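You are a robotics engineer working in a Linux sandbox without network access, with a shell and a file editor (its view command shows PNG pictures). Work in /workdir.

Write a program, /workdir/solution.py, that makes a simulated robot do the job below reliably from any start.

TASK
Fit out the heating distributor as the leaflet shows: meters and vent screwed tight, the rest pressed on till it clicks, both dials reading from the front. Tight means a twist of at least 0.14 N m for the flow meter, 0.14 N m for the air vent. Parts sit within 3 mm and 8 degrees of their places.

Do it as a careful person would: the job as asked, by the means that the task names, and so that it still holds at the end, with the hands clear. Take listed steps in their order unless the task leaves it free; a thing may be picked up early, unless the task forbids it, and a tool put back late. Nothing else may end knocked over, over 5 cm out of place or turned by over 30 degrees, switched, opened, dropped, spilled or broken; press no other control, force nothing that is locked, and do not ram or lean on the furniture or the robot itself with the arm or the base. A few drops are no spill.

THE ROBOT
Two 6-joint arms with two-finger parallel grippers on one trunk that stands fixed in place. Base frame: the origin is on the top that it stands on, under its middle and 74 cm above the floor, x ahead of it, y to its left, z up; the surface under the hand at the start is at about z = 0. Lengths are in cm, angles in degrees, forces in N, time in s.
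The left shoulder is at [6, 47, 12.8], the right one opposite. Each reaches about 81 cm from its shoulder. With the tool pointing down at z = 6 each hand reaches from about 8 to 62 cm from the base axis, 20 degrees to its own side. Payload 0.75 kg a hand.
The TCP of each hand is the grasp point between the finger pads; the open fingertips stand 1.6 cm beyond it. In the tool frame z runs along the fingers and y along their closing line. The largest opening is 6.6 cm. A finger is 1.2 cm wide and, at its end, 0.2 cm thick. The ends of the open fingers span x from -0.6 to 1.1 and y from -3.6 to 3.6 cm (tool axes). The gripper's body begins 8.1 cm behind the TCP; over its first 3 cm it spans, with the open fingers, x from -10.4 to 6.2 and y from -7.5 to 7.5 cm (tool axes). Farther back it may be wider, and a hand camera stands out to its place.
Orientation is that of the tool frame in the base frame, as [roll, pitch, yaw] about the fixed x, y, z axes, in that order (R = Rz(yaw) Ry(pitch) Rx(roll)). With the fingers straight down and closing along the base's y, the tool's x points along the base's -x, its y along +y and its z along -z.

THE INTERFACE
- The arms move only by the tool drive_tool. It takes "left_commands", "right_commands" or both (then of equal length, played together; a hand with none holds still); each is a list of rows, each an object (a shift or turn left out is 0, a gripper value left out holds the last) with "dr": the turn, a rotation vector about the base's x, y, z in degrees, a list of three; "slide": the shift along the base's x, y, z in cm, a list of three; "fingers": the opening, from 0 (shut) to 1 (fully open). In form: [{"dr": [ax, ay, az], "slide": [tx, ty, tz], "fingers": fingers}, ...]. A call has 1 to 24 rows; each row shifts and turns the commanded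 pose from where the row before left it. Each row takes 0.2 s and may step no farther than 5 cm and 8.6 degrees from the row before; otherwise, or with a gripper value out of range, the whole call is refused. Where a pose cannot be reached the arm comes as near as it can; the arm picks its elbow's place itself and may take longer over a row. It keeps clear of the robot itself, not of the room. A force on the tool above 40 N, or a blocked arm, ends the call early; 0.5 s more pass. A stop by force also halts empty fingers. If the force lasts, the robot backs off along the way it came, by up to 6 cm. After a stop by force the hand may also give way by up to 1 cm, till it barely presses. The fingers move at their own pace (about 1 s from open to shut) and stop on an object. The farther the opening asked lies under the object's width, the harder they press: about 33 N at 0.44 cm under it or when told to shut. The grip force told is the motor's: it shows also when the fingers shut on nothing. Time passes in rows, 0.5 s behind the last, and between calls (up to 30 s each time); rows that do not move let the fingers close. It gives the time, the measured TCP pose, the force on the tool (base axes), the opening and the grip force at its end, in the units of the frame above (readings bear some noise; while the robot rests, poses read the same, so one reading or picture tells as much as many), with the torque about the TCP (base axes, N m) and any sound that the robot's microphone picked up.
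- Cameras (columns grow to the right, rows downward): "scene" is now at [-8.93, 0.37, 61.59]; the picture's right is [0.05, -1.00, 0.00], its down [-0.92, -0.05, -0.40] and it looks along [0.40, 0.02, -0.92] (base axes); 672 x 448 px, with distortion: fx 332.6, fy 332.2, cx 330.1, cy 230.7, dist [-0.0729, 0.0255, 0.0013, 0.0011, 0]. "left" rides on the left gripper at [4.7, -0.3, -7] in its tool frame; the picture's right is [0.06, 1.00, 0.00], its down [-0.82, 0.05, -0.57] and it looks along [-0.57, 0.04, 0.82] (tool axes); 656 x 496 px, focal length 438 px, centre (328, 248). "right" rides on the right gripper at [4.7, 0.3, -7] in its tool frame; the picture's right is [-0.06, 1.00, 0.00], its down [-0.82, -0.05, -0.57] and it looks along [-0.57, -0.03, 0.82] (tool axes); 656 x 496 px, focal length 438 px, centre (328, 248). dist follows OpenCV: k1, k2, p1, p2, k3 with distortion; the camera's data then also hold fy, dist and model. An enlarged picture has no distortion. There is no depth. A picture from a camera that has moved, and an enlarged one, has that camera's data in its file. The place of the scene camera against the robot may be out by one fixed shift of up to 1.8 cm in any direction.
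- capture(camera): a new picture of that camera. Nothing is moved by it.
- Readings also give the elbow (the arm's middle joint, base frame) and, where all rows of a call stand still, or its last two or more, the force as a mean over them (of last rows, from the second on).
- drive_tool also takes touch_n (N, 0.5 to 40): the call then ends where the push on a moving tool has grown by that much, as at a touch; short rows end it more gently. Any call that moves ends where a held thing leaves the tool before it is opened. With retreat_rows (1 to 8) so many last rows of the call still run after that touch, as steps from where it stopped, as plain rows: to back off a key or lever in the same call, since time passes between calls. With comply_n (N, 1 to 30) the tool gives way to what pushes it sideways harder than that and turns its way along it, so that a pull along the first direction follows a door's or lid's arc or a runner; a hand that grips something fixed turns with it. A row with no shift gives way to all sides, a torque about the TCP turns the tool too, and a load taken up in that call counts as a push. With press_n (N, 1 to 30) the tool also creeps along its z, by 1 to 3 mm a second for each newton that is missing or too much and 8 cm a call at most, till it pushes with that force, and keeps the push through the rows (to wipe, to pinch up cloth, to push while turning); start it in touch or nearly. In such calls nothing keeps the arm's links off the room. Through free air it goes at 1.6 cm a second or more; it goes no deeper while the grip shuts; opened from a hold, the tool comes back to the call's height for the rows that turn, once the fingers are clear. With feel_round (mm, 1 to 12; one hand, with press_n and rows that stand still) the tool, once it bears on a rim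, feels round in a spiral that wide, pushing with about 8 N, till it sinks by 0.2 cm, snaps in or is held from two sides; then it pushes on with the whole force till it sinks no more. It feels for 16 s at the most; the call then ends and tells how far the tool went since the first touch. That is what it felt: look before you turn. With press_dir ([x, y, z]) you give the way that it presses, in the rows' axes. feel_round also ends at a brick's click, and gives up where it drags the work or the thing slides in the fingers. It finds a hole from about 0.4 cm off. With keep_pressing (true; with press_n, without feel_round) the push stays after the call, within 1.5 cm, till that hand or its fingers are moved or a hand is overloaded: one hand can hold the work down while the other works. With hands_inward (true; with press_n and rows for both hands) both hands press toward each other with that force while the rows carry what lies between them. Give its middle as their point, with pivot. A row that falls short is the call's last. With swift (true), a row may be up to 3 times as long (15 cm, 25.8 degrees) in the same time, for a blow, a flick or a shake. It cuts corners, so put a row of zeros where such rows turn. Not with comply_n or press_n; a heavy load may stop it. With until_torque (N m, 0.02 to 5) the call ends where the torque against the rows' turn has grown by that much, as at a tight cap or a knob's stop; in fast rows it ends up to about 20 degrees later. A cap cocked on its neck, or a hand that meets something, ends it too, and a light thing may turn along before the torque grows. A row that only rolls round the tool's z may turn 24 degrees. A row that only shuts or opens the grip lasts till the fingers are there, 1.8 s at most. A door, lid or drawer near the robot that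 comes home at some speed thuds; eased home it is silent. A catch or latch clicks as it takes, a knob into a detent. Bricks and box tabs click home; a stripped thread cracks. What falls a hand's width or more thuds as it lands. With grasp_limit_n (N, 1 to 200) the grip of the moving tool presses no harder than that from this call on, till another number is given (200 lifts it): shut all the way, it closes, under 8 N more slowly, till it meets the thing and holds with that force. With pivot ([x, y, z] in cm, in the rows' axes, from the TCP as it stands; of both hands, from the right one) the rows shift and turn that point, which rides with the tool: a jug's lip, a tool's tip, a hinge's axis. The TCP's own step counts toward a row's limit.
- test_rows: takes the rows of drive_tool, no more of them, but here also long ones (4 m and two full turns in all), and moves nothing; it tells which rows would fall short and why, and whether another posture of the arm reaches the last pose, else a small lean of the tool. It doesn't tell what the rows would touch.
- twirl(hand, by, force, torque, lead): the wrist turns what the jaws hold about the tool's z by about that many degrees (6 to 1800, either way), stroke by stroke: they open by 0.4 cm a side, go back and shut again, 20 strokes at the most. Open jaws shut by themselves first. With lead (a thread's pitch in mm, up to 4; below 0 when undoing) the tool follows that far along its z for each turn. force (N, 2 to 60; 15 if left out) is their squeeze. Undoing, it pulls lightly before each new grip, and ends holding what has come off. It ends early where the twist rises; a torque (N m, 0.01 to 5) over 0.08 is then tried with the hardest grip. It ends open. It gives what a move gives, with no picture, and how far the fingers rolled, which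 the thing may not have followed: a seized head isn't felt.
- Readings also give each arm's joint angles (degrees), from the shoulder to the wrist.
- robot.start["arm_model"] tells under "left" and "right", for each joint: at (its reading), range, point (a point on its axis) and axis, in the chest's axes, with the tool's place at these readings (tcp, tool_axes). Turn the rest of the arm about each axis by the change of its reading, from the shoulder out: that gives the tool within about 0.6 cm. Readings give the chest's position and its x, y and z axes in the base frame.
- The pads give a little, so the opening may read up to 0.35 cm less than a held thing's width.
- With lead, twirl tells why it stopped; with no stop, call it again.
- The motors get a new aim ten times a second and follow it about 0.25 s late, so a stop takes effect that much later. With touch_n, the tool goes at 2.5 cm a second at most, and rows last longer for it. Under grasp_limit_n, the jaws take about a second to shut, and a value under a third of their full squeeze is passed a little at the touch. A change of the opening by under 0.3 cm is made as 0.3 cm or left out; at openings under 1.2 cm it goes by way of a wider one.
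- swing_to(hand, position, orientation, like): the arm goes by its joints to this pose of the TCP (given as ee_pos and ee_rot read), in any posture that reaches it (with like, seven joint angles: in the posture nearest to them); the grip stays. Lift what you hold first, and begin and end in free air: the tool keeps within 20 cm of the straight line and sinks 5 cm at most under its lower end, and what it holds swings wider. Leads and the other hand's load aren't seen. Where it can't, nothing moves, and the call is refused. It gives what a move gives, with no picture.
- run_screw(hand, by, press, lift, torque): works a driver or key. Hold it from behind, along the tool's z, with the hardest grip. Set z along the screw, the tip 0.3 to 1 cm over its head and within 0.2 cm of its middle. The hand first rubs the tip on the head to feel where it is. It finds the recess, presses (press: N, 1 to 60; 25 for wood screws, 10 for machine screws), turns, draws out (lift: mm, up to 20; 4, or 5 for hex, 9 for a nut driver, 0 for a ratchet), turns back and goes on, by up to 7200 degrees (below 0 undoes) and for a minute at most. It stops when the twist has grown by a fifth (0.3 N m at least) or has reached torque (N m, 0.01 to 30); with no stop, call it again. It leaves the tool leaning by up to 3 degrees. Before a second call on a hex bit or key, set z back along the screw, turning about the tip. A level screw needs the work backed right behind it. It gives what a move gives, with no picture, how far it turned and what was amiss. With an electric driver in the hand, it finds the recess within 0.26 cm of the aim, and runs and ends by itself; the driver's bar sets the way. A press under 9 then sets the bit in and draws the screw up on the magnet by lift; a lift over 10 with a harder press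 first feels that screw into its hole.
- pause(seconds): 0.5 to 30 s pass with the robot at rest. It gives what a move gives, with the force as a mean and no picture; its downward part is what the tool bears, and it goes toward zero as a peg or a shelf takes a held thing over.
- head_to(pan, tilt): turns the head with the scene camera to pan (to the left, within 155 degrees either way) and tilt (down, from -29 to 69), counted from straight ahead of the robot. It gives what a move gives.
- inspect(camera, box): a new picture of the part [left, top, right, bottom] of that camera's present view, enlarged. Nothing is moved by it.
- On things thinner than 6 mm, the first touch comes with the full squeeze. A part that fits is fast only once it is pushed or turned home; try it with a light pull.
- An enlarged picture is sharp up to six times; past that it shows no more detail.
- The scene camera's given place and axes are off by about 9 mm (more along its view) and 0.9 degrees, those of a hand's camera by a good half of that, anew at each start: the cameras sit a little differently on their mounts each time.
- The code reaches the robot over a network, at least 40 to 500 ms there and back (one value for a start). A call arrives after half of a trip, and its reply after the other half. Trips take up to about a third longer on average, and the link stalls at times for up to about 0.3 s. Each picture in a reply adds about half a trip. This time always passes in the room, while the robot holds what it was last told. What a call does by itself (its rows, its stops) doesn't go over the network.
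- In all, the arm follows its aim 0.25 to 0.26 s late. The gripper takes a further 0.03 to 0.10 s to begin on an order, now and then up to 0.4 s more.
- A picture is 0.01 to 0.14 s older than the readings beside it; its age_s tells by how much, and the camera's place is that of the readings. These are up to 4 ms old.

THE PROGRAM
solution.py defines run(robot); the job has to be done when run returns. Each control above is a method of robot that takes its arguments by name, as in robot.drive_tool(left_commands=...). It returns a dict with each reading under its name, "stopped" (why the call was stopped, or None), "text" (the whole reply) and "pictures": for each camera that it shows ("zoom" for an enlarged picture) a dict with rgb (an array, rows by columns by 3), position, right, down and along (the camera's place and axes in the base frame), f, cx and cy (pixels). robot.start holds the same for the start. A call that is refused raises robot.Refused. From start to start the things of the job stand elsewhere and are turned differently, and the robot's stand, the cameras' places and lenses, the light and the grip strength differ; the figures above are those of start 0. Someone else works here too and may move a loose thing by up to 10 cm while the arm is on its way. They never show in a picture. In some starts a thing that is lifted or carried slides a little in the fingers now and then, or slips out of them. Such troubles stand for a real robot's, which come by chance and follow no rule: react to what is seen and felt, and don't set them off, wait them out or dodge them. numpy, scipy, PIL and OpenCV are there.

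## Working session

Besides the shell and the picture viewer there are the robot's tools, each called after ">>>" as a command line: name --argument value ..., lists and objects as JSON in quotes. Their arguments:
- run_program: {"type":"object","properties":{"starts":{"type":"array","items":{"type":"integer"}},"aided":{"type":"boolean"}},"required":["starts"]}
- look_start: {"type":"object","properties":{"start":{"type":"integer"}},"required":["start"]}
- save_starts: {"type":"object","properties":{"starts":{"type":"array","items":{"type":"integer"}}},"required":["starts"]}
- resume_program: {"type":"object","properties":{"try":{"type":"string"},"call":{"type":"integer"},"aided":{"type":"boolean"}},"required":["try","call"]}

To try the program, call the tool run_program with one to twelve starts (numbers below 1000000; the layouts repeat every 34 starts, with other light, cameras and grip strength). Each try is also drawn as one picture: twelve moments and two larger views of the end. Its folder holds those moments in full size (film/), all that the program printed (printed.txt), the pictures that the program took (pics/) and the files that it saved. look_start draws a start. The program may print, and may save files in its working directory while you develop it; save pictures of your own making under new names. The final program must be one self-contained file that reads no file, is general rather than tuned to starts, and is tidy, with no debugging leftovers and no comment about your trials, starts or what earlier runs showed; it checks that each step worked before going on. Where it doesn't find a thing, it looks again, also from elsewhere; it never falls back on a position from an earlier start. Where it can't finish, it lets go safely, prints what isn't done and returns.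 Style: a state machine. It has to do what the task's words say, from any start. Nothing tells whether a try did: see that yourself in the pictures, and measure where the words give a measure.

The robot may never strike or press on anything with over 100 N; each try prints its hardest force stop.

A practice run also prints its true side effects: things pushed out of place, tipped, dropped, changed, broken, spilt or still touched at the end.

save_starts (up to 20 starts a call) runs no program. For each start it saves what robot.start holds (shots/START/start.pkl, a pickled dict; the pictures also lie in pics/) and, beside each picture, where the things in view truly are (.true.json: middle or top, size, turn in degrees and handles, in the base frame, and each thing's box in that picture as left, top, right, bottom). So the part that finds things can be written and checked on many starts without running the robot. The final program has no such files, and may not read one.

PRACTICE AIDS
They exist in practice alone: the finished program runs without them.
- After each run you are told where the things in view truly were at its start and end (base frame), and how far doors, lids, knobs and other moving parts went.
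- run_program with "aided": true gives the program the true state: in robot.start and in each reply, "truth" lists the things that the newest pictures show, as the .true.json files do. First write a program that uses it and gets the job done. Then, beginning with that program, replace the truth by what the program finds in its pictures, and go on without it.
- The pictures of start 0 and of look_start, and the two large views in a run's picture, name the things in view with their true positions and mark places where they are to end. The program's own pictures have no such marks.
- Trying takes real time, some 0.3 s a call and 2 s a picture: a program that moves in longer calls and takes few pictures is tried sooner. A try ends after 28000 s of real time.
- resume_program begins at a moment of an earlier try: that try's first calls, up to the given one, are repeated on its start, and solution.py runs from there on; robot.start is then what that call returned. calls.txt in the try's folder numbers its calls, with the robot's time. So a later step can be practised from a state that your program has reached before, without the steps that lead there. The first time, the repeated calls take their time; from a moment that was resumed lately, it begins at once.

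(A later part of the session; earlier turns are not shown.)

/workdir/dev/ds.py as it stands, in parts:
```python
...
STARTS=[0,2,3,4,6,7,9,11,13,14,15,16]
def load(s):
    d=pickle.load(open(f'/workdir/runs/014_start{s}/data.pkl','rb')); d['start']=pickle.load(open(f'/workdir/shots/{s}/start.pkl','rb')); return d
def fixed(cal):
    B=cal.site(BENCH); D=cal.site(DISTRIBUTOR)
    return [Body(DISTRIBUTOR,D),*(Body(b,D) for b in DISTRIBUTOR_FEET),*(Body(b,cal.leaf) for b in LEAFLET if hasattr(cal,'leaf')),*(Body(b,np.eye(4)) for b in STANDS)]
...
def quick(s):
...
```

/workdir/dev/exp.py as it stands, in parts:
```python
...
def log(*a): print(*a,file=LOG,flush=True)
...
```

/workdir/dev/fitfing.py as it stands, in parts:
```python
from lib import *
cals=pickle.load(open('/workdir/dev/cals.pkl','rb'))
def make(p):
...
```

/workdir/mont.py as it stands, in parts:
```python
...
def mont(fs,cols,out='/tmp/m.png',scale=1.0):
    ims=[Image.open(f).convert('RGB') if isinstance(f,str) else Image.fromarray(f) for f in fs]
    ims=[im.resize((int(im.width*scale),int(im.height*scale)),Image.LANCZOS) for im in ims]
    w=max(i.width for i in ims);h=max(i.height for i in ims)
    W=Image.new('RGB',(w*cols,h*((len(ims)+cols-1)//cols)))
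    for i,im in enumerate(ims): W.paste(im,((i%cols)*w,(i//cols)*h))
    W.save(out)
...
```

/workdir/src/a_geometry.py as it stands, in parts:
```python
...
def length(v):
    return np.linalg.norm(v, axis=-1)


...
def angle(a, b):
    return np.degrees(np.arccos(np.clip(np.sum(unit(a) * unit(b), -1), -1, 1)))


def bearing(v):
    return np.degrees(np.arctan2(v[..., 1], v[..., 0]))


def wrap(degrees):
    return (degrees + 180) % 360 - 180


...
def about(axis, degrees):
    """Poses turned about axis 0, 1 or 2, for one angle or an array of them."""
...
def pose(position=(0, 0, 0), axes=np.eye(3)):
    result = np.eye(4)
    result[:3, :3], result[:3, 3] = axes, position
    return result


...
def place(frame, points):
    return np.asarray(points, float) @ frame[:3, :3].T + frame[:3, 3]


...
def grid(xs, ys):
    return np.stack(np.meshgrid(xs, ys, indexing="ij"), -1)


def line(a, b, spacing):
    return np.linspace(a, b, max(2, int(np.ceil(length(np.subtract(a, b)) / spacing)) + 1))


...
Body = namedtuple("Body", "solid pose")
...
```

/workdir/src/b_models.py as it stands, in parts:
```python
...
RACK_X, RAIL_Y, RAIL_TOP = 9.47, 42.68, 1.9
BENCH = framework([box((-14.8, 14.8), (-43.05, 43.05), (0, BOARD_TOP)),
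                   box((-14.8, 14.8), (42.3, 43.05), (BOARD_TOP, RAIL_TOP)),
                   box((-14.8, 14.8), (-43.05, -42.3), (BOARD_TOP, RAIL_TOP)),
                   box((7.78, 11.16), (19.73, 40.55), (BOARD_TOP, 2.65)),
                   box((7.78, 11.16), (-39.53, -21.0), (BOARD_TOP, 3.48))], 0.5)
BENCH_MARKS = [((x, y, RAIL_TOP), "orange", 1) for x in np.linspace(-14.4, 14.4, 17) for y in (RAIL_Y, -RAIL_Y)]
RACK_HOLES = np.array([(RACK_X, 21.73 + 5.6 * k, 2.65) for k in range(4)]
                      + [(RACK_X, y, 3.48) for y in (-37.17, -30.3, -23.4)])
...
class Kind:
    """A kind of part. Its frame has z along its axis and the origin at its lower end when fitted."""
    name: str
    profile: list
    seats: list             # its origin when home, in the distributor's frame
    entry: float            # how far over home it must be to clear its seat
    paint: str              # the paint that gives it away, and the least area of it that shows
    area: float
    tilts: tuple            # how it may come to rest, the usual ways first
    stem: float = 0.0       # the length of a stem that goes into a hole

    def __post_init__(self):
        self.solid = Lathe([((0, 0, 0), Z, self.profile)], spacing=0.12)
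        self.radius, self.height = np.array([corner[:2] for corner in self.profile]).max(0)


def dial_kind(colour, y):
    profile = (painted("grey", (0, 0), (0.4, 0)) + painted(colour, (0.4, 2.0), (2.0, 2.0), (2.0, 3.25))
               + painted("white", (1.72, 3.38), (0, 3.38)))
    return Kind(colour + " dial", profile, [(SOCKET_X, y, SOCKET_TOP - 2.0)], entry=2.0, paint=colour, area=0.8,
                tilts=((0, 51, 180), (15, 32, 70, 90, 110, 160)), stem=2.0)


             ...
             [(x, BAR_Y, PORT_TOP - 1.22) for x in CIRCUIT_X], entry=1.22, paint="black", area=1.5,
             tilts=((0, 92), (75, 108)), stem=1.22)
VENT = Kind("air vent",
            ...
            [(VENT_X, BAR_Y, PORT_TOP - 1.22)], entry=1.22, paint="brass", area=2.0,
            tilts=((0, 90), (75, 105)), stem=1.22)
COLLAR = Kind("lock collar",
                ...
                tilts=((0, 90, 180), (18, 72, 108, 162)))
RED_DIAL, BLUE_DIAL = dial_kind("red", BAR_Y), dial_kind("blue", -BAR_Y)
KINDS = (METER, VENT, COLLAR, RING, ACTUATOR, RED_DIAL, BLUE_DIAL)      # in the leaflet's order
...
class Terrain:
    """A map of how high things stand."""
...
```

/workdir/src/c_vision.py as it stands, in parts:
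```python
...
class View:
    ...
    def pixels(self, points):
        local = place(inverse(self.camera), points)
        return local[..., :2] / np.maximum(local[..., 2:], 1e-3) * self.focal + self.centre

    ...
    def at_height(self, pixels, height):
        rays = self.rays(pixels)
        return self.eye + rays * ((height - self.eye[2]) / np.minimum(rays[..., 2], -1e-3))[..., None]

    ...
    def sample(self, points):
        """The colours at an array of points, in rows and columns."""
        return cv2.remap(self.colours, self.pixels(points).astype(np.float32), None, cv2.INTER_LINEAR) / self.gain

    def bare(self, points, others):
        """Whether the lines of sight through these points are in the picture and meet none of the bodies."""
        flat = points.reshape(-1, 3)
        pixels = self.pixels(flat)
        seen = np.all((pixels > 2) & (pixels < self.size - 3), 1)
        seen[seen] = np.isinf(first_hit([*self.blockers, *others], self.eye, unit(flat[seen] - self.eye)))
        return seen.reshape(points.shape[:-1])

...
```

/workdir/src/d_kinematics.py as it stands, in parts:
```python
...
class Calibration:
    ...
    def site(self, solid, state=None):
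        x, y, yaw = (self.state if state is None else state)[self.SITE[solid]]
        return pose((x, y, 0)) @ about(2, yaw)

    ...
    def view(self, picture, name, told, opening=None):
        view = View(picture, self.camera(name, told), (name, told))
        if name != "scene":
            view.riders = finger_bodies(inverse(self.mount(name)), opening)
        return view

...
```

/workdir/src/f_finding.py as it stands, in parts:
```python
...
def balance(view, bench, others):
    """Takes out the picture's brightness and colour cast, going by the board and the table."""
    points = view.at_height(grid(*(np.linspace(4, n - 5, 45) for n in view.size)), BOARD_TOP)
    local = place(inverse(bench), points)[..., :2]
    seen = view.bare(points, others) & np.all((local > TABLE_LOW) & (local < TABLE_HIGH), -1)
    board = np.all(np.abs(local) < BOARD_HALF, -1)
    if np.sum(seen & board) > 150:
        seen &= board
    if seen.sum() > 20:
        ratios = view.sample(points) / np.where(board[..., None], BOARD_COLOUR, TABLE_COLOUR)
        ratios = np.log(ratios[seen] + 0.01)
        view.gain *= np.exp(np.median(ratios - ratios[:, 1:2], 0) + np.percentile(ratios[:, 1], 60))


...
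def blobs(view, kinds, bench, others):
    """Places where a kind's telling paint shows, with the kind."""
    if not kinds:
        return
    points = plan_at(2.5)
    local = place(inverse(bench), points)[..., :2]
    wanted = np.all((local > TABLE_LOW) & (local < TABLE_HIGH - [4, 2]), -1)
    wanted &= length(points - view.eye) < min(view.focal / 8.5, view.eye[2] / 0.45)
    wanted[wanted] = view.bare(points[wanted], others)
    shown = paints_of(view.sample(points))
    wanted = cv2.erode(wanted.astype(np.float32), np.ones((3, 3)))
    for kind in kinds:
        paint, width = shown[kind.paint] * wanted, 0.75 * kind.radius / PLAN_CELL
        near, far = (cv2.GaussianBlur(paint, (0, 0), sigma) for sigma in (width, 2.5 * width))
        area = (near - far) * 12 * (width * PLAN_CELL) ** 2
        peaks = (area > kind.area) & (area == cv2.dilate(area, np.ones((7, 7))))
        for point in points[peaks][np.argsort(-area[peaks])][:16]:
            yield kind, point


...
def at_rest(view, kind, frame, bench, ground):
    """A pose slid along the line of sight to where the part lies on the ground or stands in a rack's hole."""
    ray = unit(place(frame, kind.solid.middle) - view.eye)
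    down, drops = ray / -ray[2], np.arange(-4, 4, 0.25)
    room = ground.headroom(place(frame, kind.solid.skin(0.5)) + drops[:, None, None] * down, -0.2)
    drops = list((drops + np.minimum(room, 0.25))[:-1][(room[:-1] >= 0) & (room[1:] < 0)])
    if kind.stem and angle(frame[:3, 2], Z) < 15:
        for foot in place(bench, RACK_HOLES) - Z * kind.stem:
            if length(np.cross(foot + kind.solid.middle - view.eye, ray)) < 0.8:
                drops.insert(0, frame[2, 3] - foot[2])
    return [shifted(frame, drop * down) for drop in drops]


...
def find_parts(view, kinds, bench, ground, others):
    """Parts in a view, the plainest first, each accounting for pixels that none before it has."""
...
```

```bash
cd /workdir && export OMP_NUM_THREADS=1 && python3 - <<'E'
p='src/b_models.py'; s=open(p).read()
a=s.index('RACK_HOLES = '); b=s.index('TABLE_LOW')
s=s[:a]+s[b:]
s=s.replace('''    stem: float = 0.0       # the length of a stem that goes into a hole
''','''    holes: tuple = ()       # its origin when it stands in a rack, in the bench's frame
''')
s=s.replace("tilts=((0, 51, 180), (15, 32, 70, 90, 110, 160)), stem=2.0)","tilts=((0, 51, 180), (15, 32, 70, 90, 110, 160)), holes=[(RACK_X, y, 1.48) for y in (-30.3, -23.4)])")
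s=s.replace("tilts=((0, 92), (75, 108)), stem=1.22)","tilts=((0, 92), (75, 108)), holes=[(RACK_X, 21.73 + 5.6 * k, 1.42) for k in range(4)])")
s=s.replace("tilts=((0, 90), (75, 105)), stem=1.22)","tilts=((0, 90), (75, 105)), holes=[(RACK_X, -37.17, 2.24)])")
open(p,'w').write(s)
p='src/f_finding.py'; s=open(p).read()
s=s.replace('''    if kind.stem and angle(frame[:3, 2], Z) < 15:
        for foot in place(bench, RACK_HOLES) - Z * kind.stem:
            if length(np.cross(foot + kind.solid.middle - view.eye, ray)) < 0.8:
                drops.insert(0, frame[2, 3] - foot[2])
''','''    for hole in kind.holes:
        if angle(frame[:3, 2], Z) < 15 and length(np.cross(place(bench, hole + kind.solid.middle) - view.eye, ray)) < 0.8:
            drops.append(frame[2, 3] - hole[2])
''')
s=s.replace('''        for point in points[peaks][np.argsort(-area[peaks])][:16]:
            yield kind, point
''','''        found = list(points[peaks][np.argsort(-area[peaks])][:16])
        for hole in kind.holes:
            point = view.at_height(view.pixels(place(bench, hole + kind.solid.middle)), 2.5)
            if wanted.ravel()[length(points - point).argmin()] and all(length(point - other) > 1.5 for other in found):
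                found.append(point)
        yield from ((kind, point) for point in found)
''')
open(p,'w').write(s)
E
cat > /tmp/a.py <<'E'
import sys; sys.path.insert(0,'/workdir/dev')
from ds import *
ims=[]; faces=[]
for s in STARTS:
    d,cal,v,hv=quick(s); B=cal.site(BENCH); ground=Terrain([Body(b,B) for b in BENCH.blocks])
    for i in (11,12,13,-1):
        w=v if i<0 else hv[i]
        for f in find_parts(w,[RED_DIAL,BLUE_DIAL],B,ground,fixed(cal)):
            if f.support>0.75 and f.share>0.95 and angle(f.pose[:3,2],w.eye-f.pose[:3,3])<60:
                st=np.linspace(-2,2,130); P=place(f.pose,np.dstack([grid(st,st)[...,::-1]*[1,-1],np.full((130,130),3.38)])); im=np.clip(w.sample(P),0,255).astype(np.uint8); cv2.putText(im,'%d.%d'%(s,i),(0,12),0,0.4,(0,255,0)); ims.append(im); faces.append((s,i,f.kind.name,f.pose))
pickle.dump(faces,open('/workdir/dev/faces.pkl','wb')); mont(ims[:48],12)
E
python3 /tmp/a.py
```

```text
(no output)
```

View /tmp/m.png

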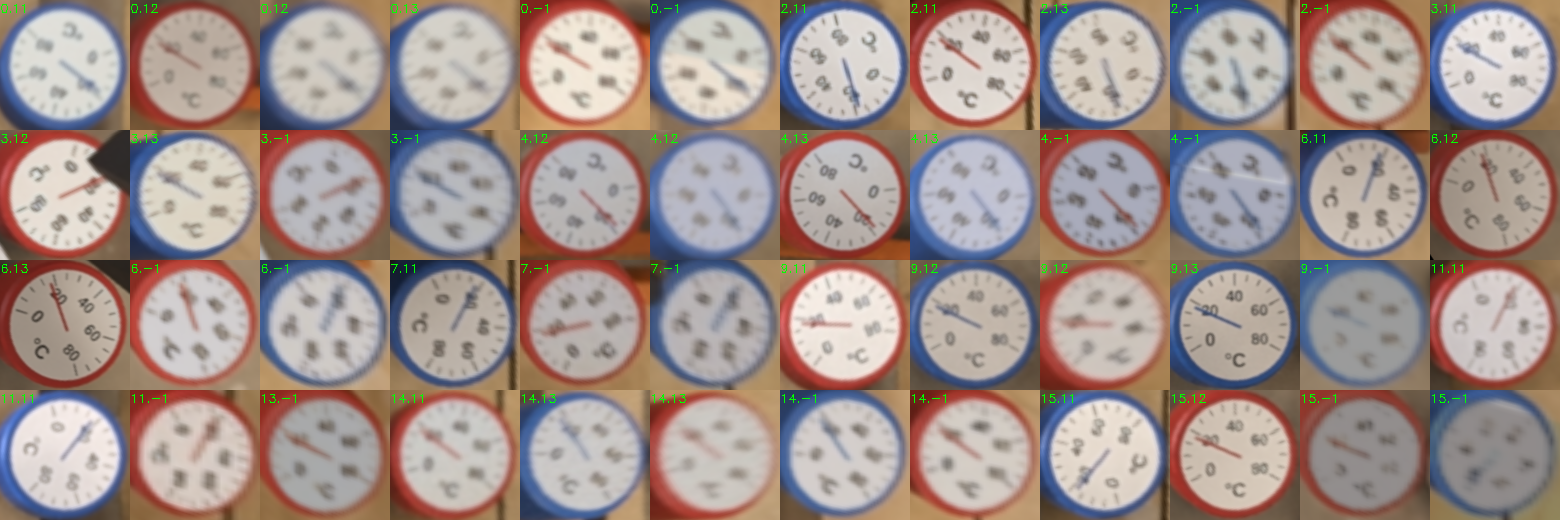

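```bash
cd /workdir && export OMP_NUM_THREADS=1 && cat >> src/f_finding.py <<'E'
def faced(view, kind, frame, others=()):
    """A dial's pose turned so that y points to the top of its print, or None if that can't be read."""
    bearings, radii = np.arange(0, 360, 2.0), np.arange(0.15, 1.3, 0.05)
    points = place(frame, radii[:, None, None] * about(2, bearings)[:, :3, 0] + Z * kind.height)
    if angle(frame[:3, 2], view.eye - points[0, 0]) > 68 or view.bare(points, others).mean() < 0.93:
        return None
    ink = -np.log(view.sample(points) + 12)
    ink -= np.percentile(ink, 30, axis=1, keepdims=True)
    stroke = np.sum(ink[radii < 0.72].mean(2) * radii[radii < 0.72, None], 0)
    needle = bearings[stroke.argmax()]
    if stroke[np.abs(wrap(bearings - needle)) > 40].max() > 0.75 * stroke.max():
        return None
    numbers = ink[radii > 0.8].mean((0, 2)) * (np.abs(wrap(bearings - needle)) > 30)
    phase = np.degrees(np.angle(np.sum(numbers * np.exp(6j * np.radians(bearings - needle))))) / 6
    return frame @ about(2, needle + phase - NEEDLE) if abs(phase) < 15 else None


E
sed -i 's/^RED_DIAL, BLUE_DIAL = dial_kind("red", BAR_Y), dial_kind("blue", -BAR_Y)/&\nNEEDLE = 150       # the bearing, on an upright dial, of the number that its needle points to/' src/b_models.py
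cat > /tmp/a.py <<'E'
import sys; sys.path.insert(0,'/workdir/dev')
from ds import *
ims=[]; faces=pickle.load(open('/workdir/dev/faces.pkl','rb')); last=None; acc=[]
for s,i,name,T in faces:
    if s!=last: d,cal,v,hv=quick(s); last=s
    w=v if i<0 else hv[i]; k=RED_DIAL if 'red' in name else BLUE_DIAL; F=faced(w,k,T)
    print(s,i,name[0],None if F is None else round(float(bearing(F[:3,1])),1),end=' | ')
    if F is not None:
        st=np.linspace(-2,2,400); P=place(F,np.dstack([grid(st,st)[...,::-1]*[1,-1],np.full((400,400),3.38)])); im=w.sample(P); acc.append(im/np.median(im[100:300,100:300],(0,1))*200)
m=np.clip(np.mean(acc,0),0,255).astype(np.uint8); cv2.line(m,(200,0),(200,400),(0,255,0)); cv2.line(m,(0,200),(400,200),(0,255,0)); mont([m],1)
E
python3 /tmp/a.py
```

```text
0 11 b -103.6 | 0 12 r 84.2 | 0 12 b -103.8 | 0 13 b -103.7 | 0 -1 r 83.4 | 0 -1 b -103.3 | 2 11 b -137.7 | 2 11 r 77.0 | 2 13 b -138.0 | 2 -1 b -137.2 | 2 -1 r 77.6 | 3 11 b 85.1 | 3 12 r -41.9 | 3 13 b 85.1 | 3 -1 r -40.6 | 3 -1 b 84.8 | 4 12 r -110.2 | 4 12 b -120.2 | 4 13 r -110.0 | 4 13 b -120.2 | 4 -1 r -110.4 | 4 -1 b -120.2 | 6 11 b 4.1 | 6 12 r 42.4 | 6 13 r 43.1 | 6 -1 r 43.3 | 6 -1 b 3.8 | 7 11 b -4.9 | 7 -1 r 127.0 | 7 -1 b -3.2 | 9 11 r 112.1 | 9 12 b 91.2 | 9 12 r 112.2 | 9 13 b 91.2 | 9 -1 b 91.4 | 11 11 r -2.4 | 11 11 b -14.0 | 11 -1 r -2.8 | 13 -1 r 87.8 | 14 11 r 79.3 | 14 13 b 59.6 | 14 13 r 80.0 | 14 -1 b 59.4 | 14 -1 r 79.3 | 15 11 b 164.3 | 15 12 r 92.7 | 15 -1 r 91.4 | 15 -1 b None | 16 11 r -72.6 | 16 12 b 38.4 | 16 -1 b 38.9 | 16 -1 r -72.7 | 
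```

View /tmp/m.png

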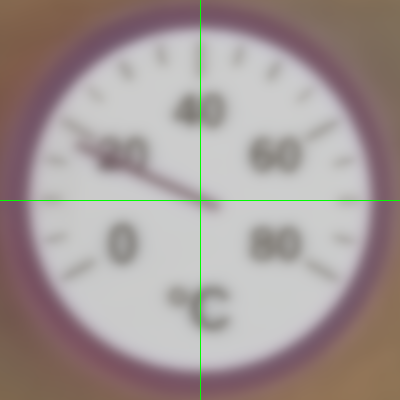

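```bash
cd /workdir && ls -la . src dev && cat mk.sh && wc -l src/*.py
```

```text
.:
total 96
drwxr-xr-x  9 agent agent  4096 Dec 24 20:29 .
drwxr-xr-x 22 root  root   4096 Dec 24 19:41 ..
drwxr-xr-x  2 agent agent  4096 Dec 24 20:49 __pycache__
drwxr-xr-x  2 agent agent  4096 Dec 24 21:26 dev
-rwxr-xr-x  1 agent agent    92 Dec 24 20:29 mk.sh
-rw-r--r--  1 agent agent   563 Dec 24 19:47 mont.py
drwxr-xr-x  2 agent agent  4096 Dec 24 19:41 pics
drwxr-xr-x 32 agent agent  4096 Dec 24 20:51 runs
drwxr-xr-x 19 agent agent  4096 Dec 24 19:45 shots
-rw-r--r--  1 agent agent 43357 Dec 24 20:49 solution.py
drwxr-xr-x  2 agent agent  4096 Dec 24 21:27 src
drwxr-xr-x  3 agent agent  4096 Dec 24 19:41 start0

dev:
total 3536
drwxr-xr-x 2 agent agent    4096 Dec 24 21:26 .
drwxr-xr-x 9 agent agent    4096 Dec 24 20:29 ..
-rw-r--r-- 1 agent agent    2983 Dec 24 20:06 base.py
-rw-r--r-- 1 agent agent    1058 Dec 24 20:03 cal.py
-rw-r--r-- 1 agent agent    1872 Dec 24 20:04 cal2.py
-rw-r--r-- 1 agent agent   27266 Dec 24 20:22 cals.pkl
-rw-r--r-- 1 agent agent  128867 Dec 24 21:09 cals2.pkl
-rw-r--r-- 1 agent agent   81660 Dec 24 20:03 calsets.pkl
-rw-r--r-- 1 agent agent    1557 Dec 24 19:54 collect1.py
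-rw-r--r-- 1 agent agent    1252 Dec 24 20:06 collect2.py
-rw-r--r-- 1 agent agent    1779 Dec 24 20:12 collect3.py
-rw-r--r-- 1 agent agent     859 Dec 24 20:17 collect4.py
-rw-r--r-- 1 agent agent 3106134 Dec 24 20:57 cols.pkl
-rw-r--r-- 1 agent agent    2643 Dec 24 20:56 colstat.py
-rw-r--r-- 1 agent agent   19966 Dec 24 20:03 distfit.pkl
-rw-r--r-- 1 agent agent    2198 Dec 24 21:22 ds.py
-rw-r--r-- 1 agent agent    5894 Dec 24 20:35 exp.py
-rw-r--r-- 1 agent agent    8992 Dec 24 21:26 faces.pkl
-rw-r--r-- 1 agent agent    1609 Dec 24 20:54 fitbench.py
-rw-r--r-- 1 agent agent    1844 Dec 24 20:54 fitbench2.py
-rw-r--r-- 1 agent agent     584 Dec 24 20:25 fitdist.py
-rw-r--r-- 1 agent agent    1330 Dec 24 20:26 fitfing.py
-rw-r--r-- 1 agent agent    2181 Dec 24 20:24 fitparts.py
-rw-r--r-- 1 agent agent    2391 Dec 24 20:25 fitparts2.py
-rw-r--r-- 1 agent agent  116237 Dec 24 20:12 fric.pkl
-rw-r--r-- 1 agent agent    2632 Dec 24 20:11 fric.py
-rw-r--r-- 1 agent agent    2059 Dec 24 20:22 lib.py
-rw-r--r-- 1 agent agent       0 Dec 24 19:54 log.txt
-rw-r--r-- 1 agent agent     956 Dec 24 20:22 t_cal.py
-rw-r--r-- 1 agent agent     757 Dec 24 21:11 t_det.py
-rw-r--r-- 1 agent agent    2419 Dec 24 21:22 t_det2.py
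-rw-r--r-- 1 agent agent    6665 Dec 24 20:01 trk.py
-rw-r--r-- 1 agent agent    2288 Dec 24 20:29 x1.py
-rw-r--r-- 1 agent agent    2262 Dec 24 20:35 x2.py
-rw-r--r-- 1 agent agent    1526 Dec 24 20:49 x3.py

src:
total 80
drwxr-xr-x 2 agent agent  4096 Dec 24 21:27 .
drwxr-xr-x 9 agent agent  4096 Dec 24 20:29 ..
-rw-r--r-- 1 agent agent  9761 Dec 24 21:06 a_geometry.py
-rw-r--r-- 1 agent agent 10389 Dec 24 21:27 b_models.py
-rw-r--r-- 1 agent agent 10910 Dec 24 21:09 c_vision.py
-rw-r--r-- 1 agent agent  8911 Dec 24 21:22 d_kinematics.py
-rw-r--r-- 1 agent agent  4602 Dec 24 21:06 e_arm.py
-rw-r--r-- 1 agent agent 12515 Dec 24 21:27 f_finding.py
#!/bin/bash
cd /workdir; cat src/*.py "$@" > solution.py; python3 -m py_compile solution.py
  258 src/a_geometry.py
  180 src/b_models.py
  195 src/c_vision.py
  175 src/d_kinematics.py
   96 src/e_arm.py
  236 src/f_finding.py
 1140 total
```

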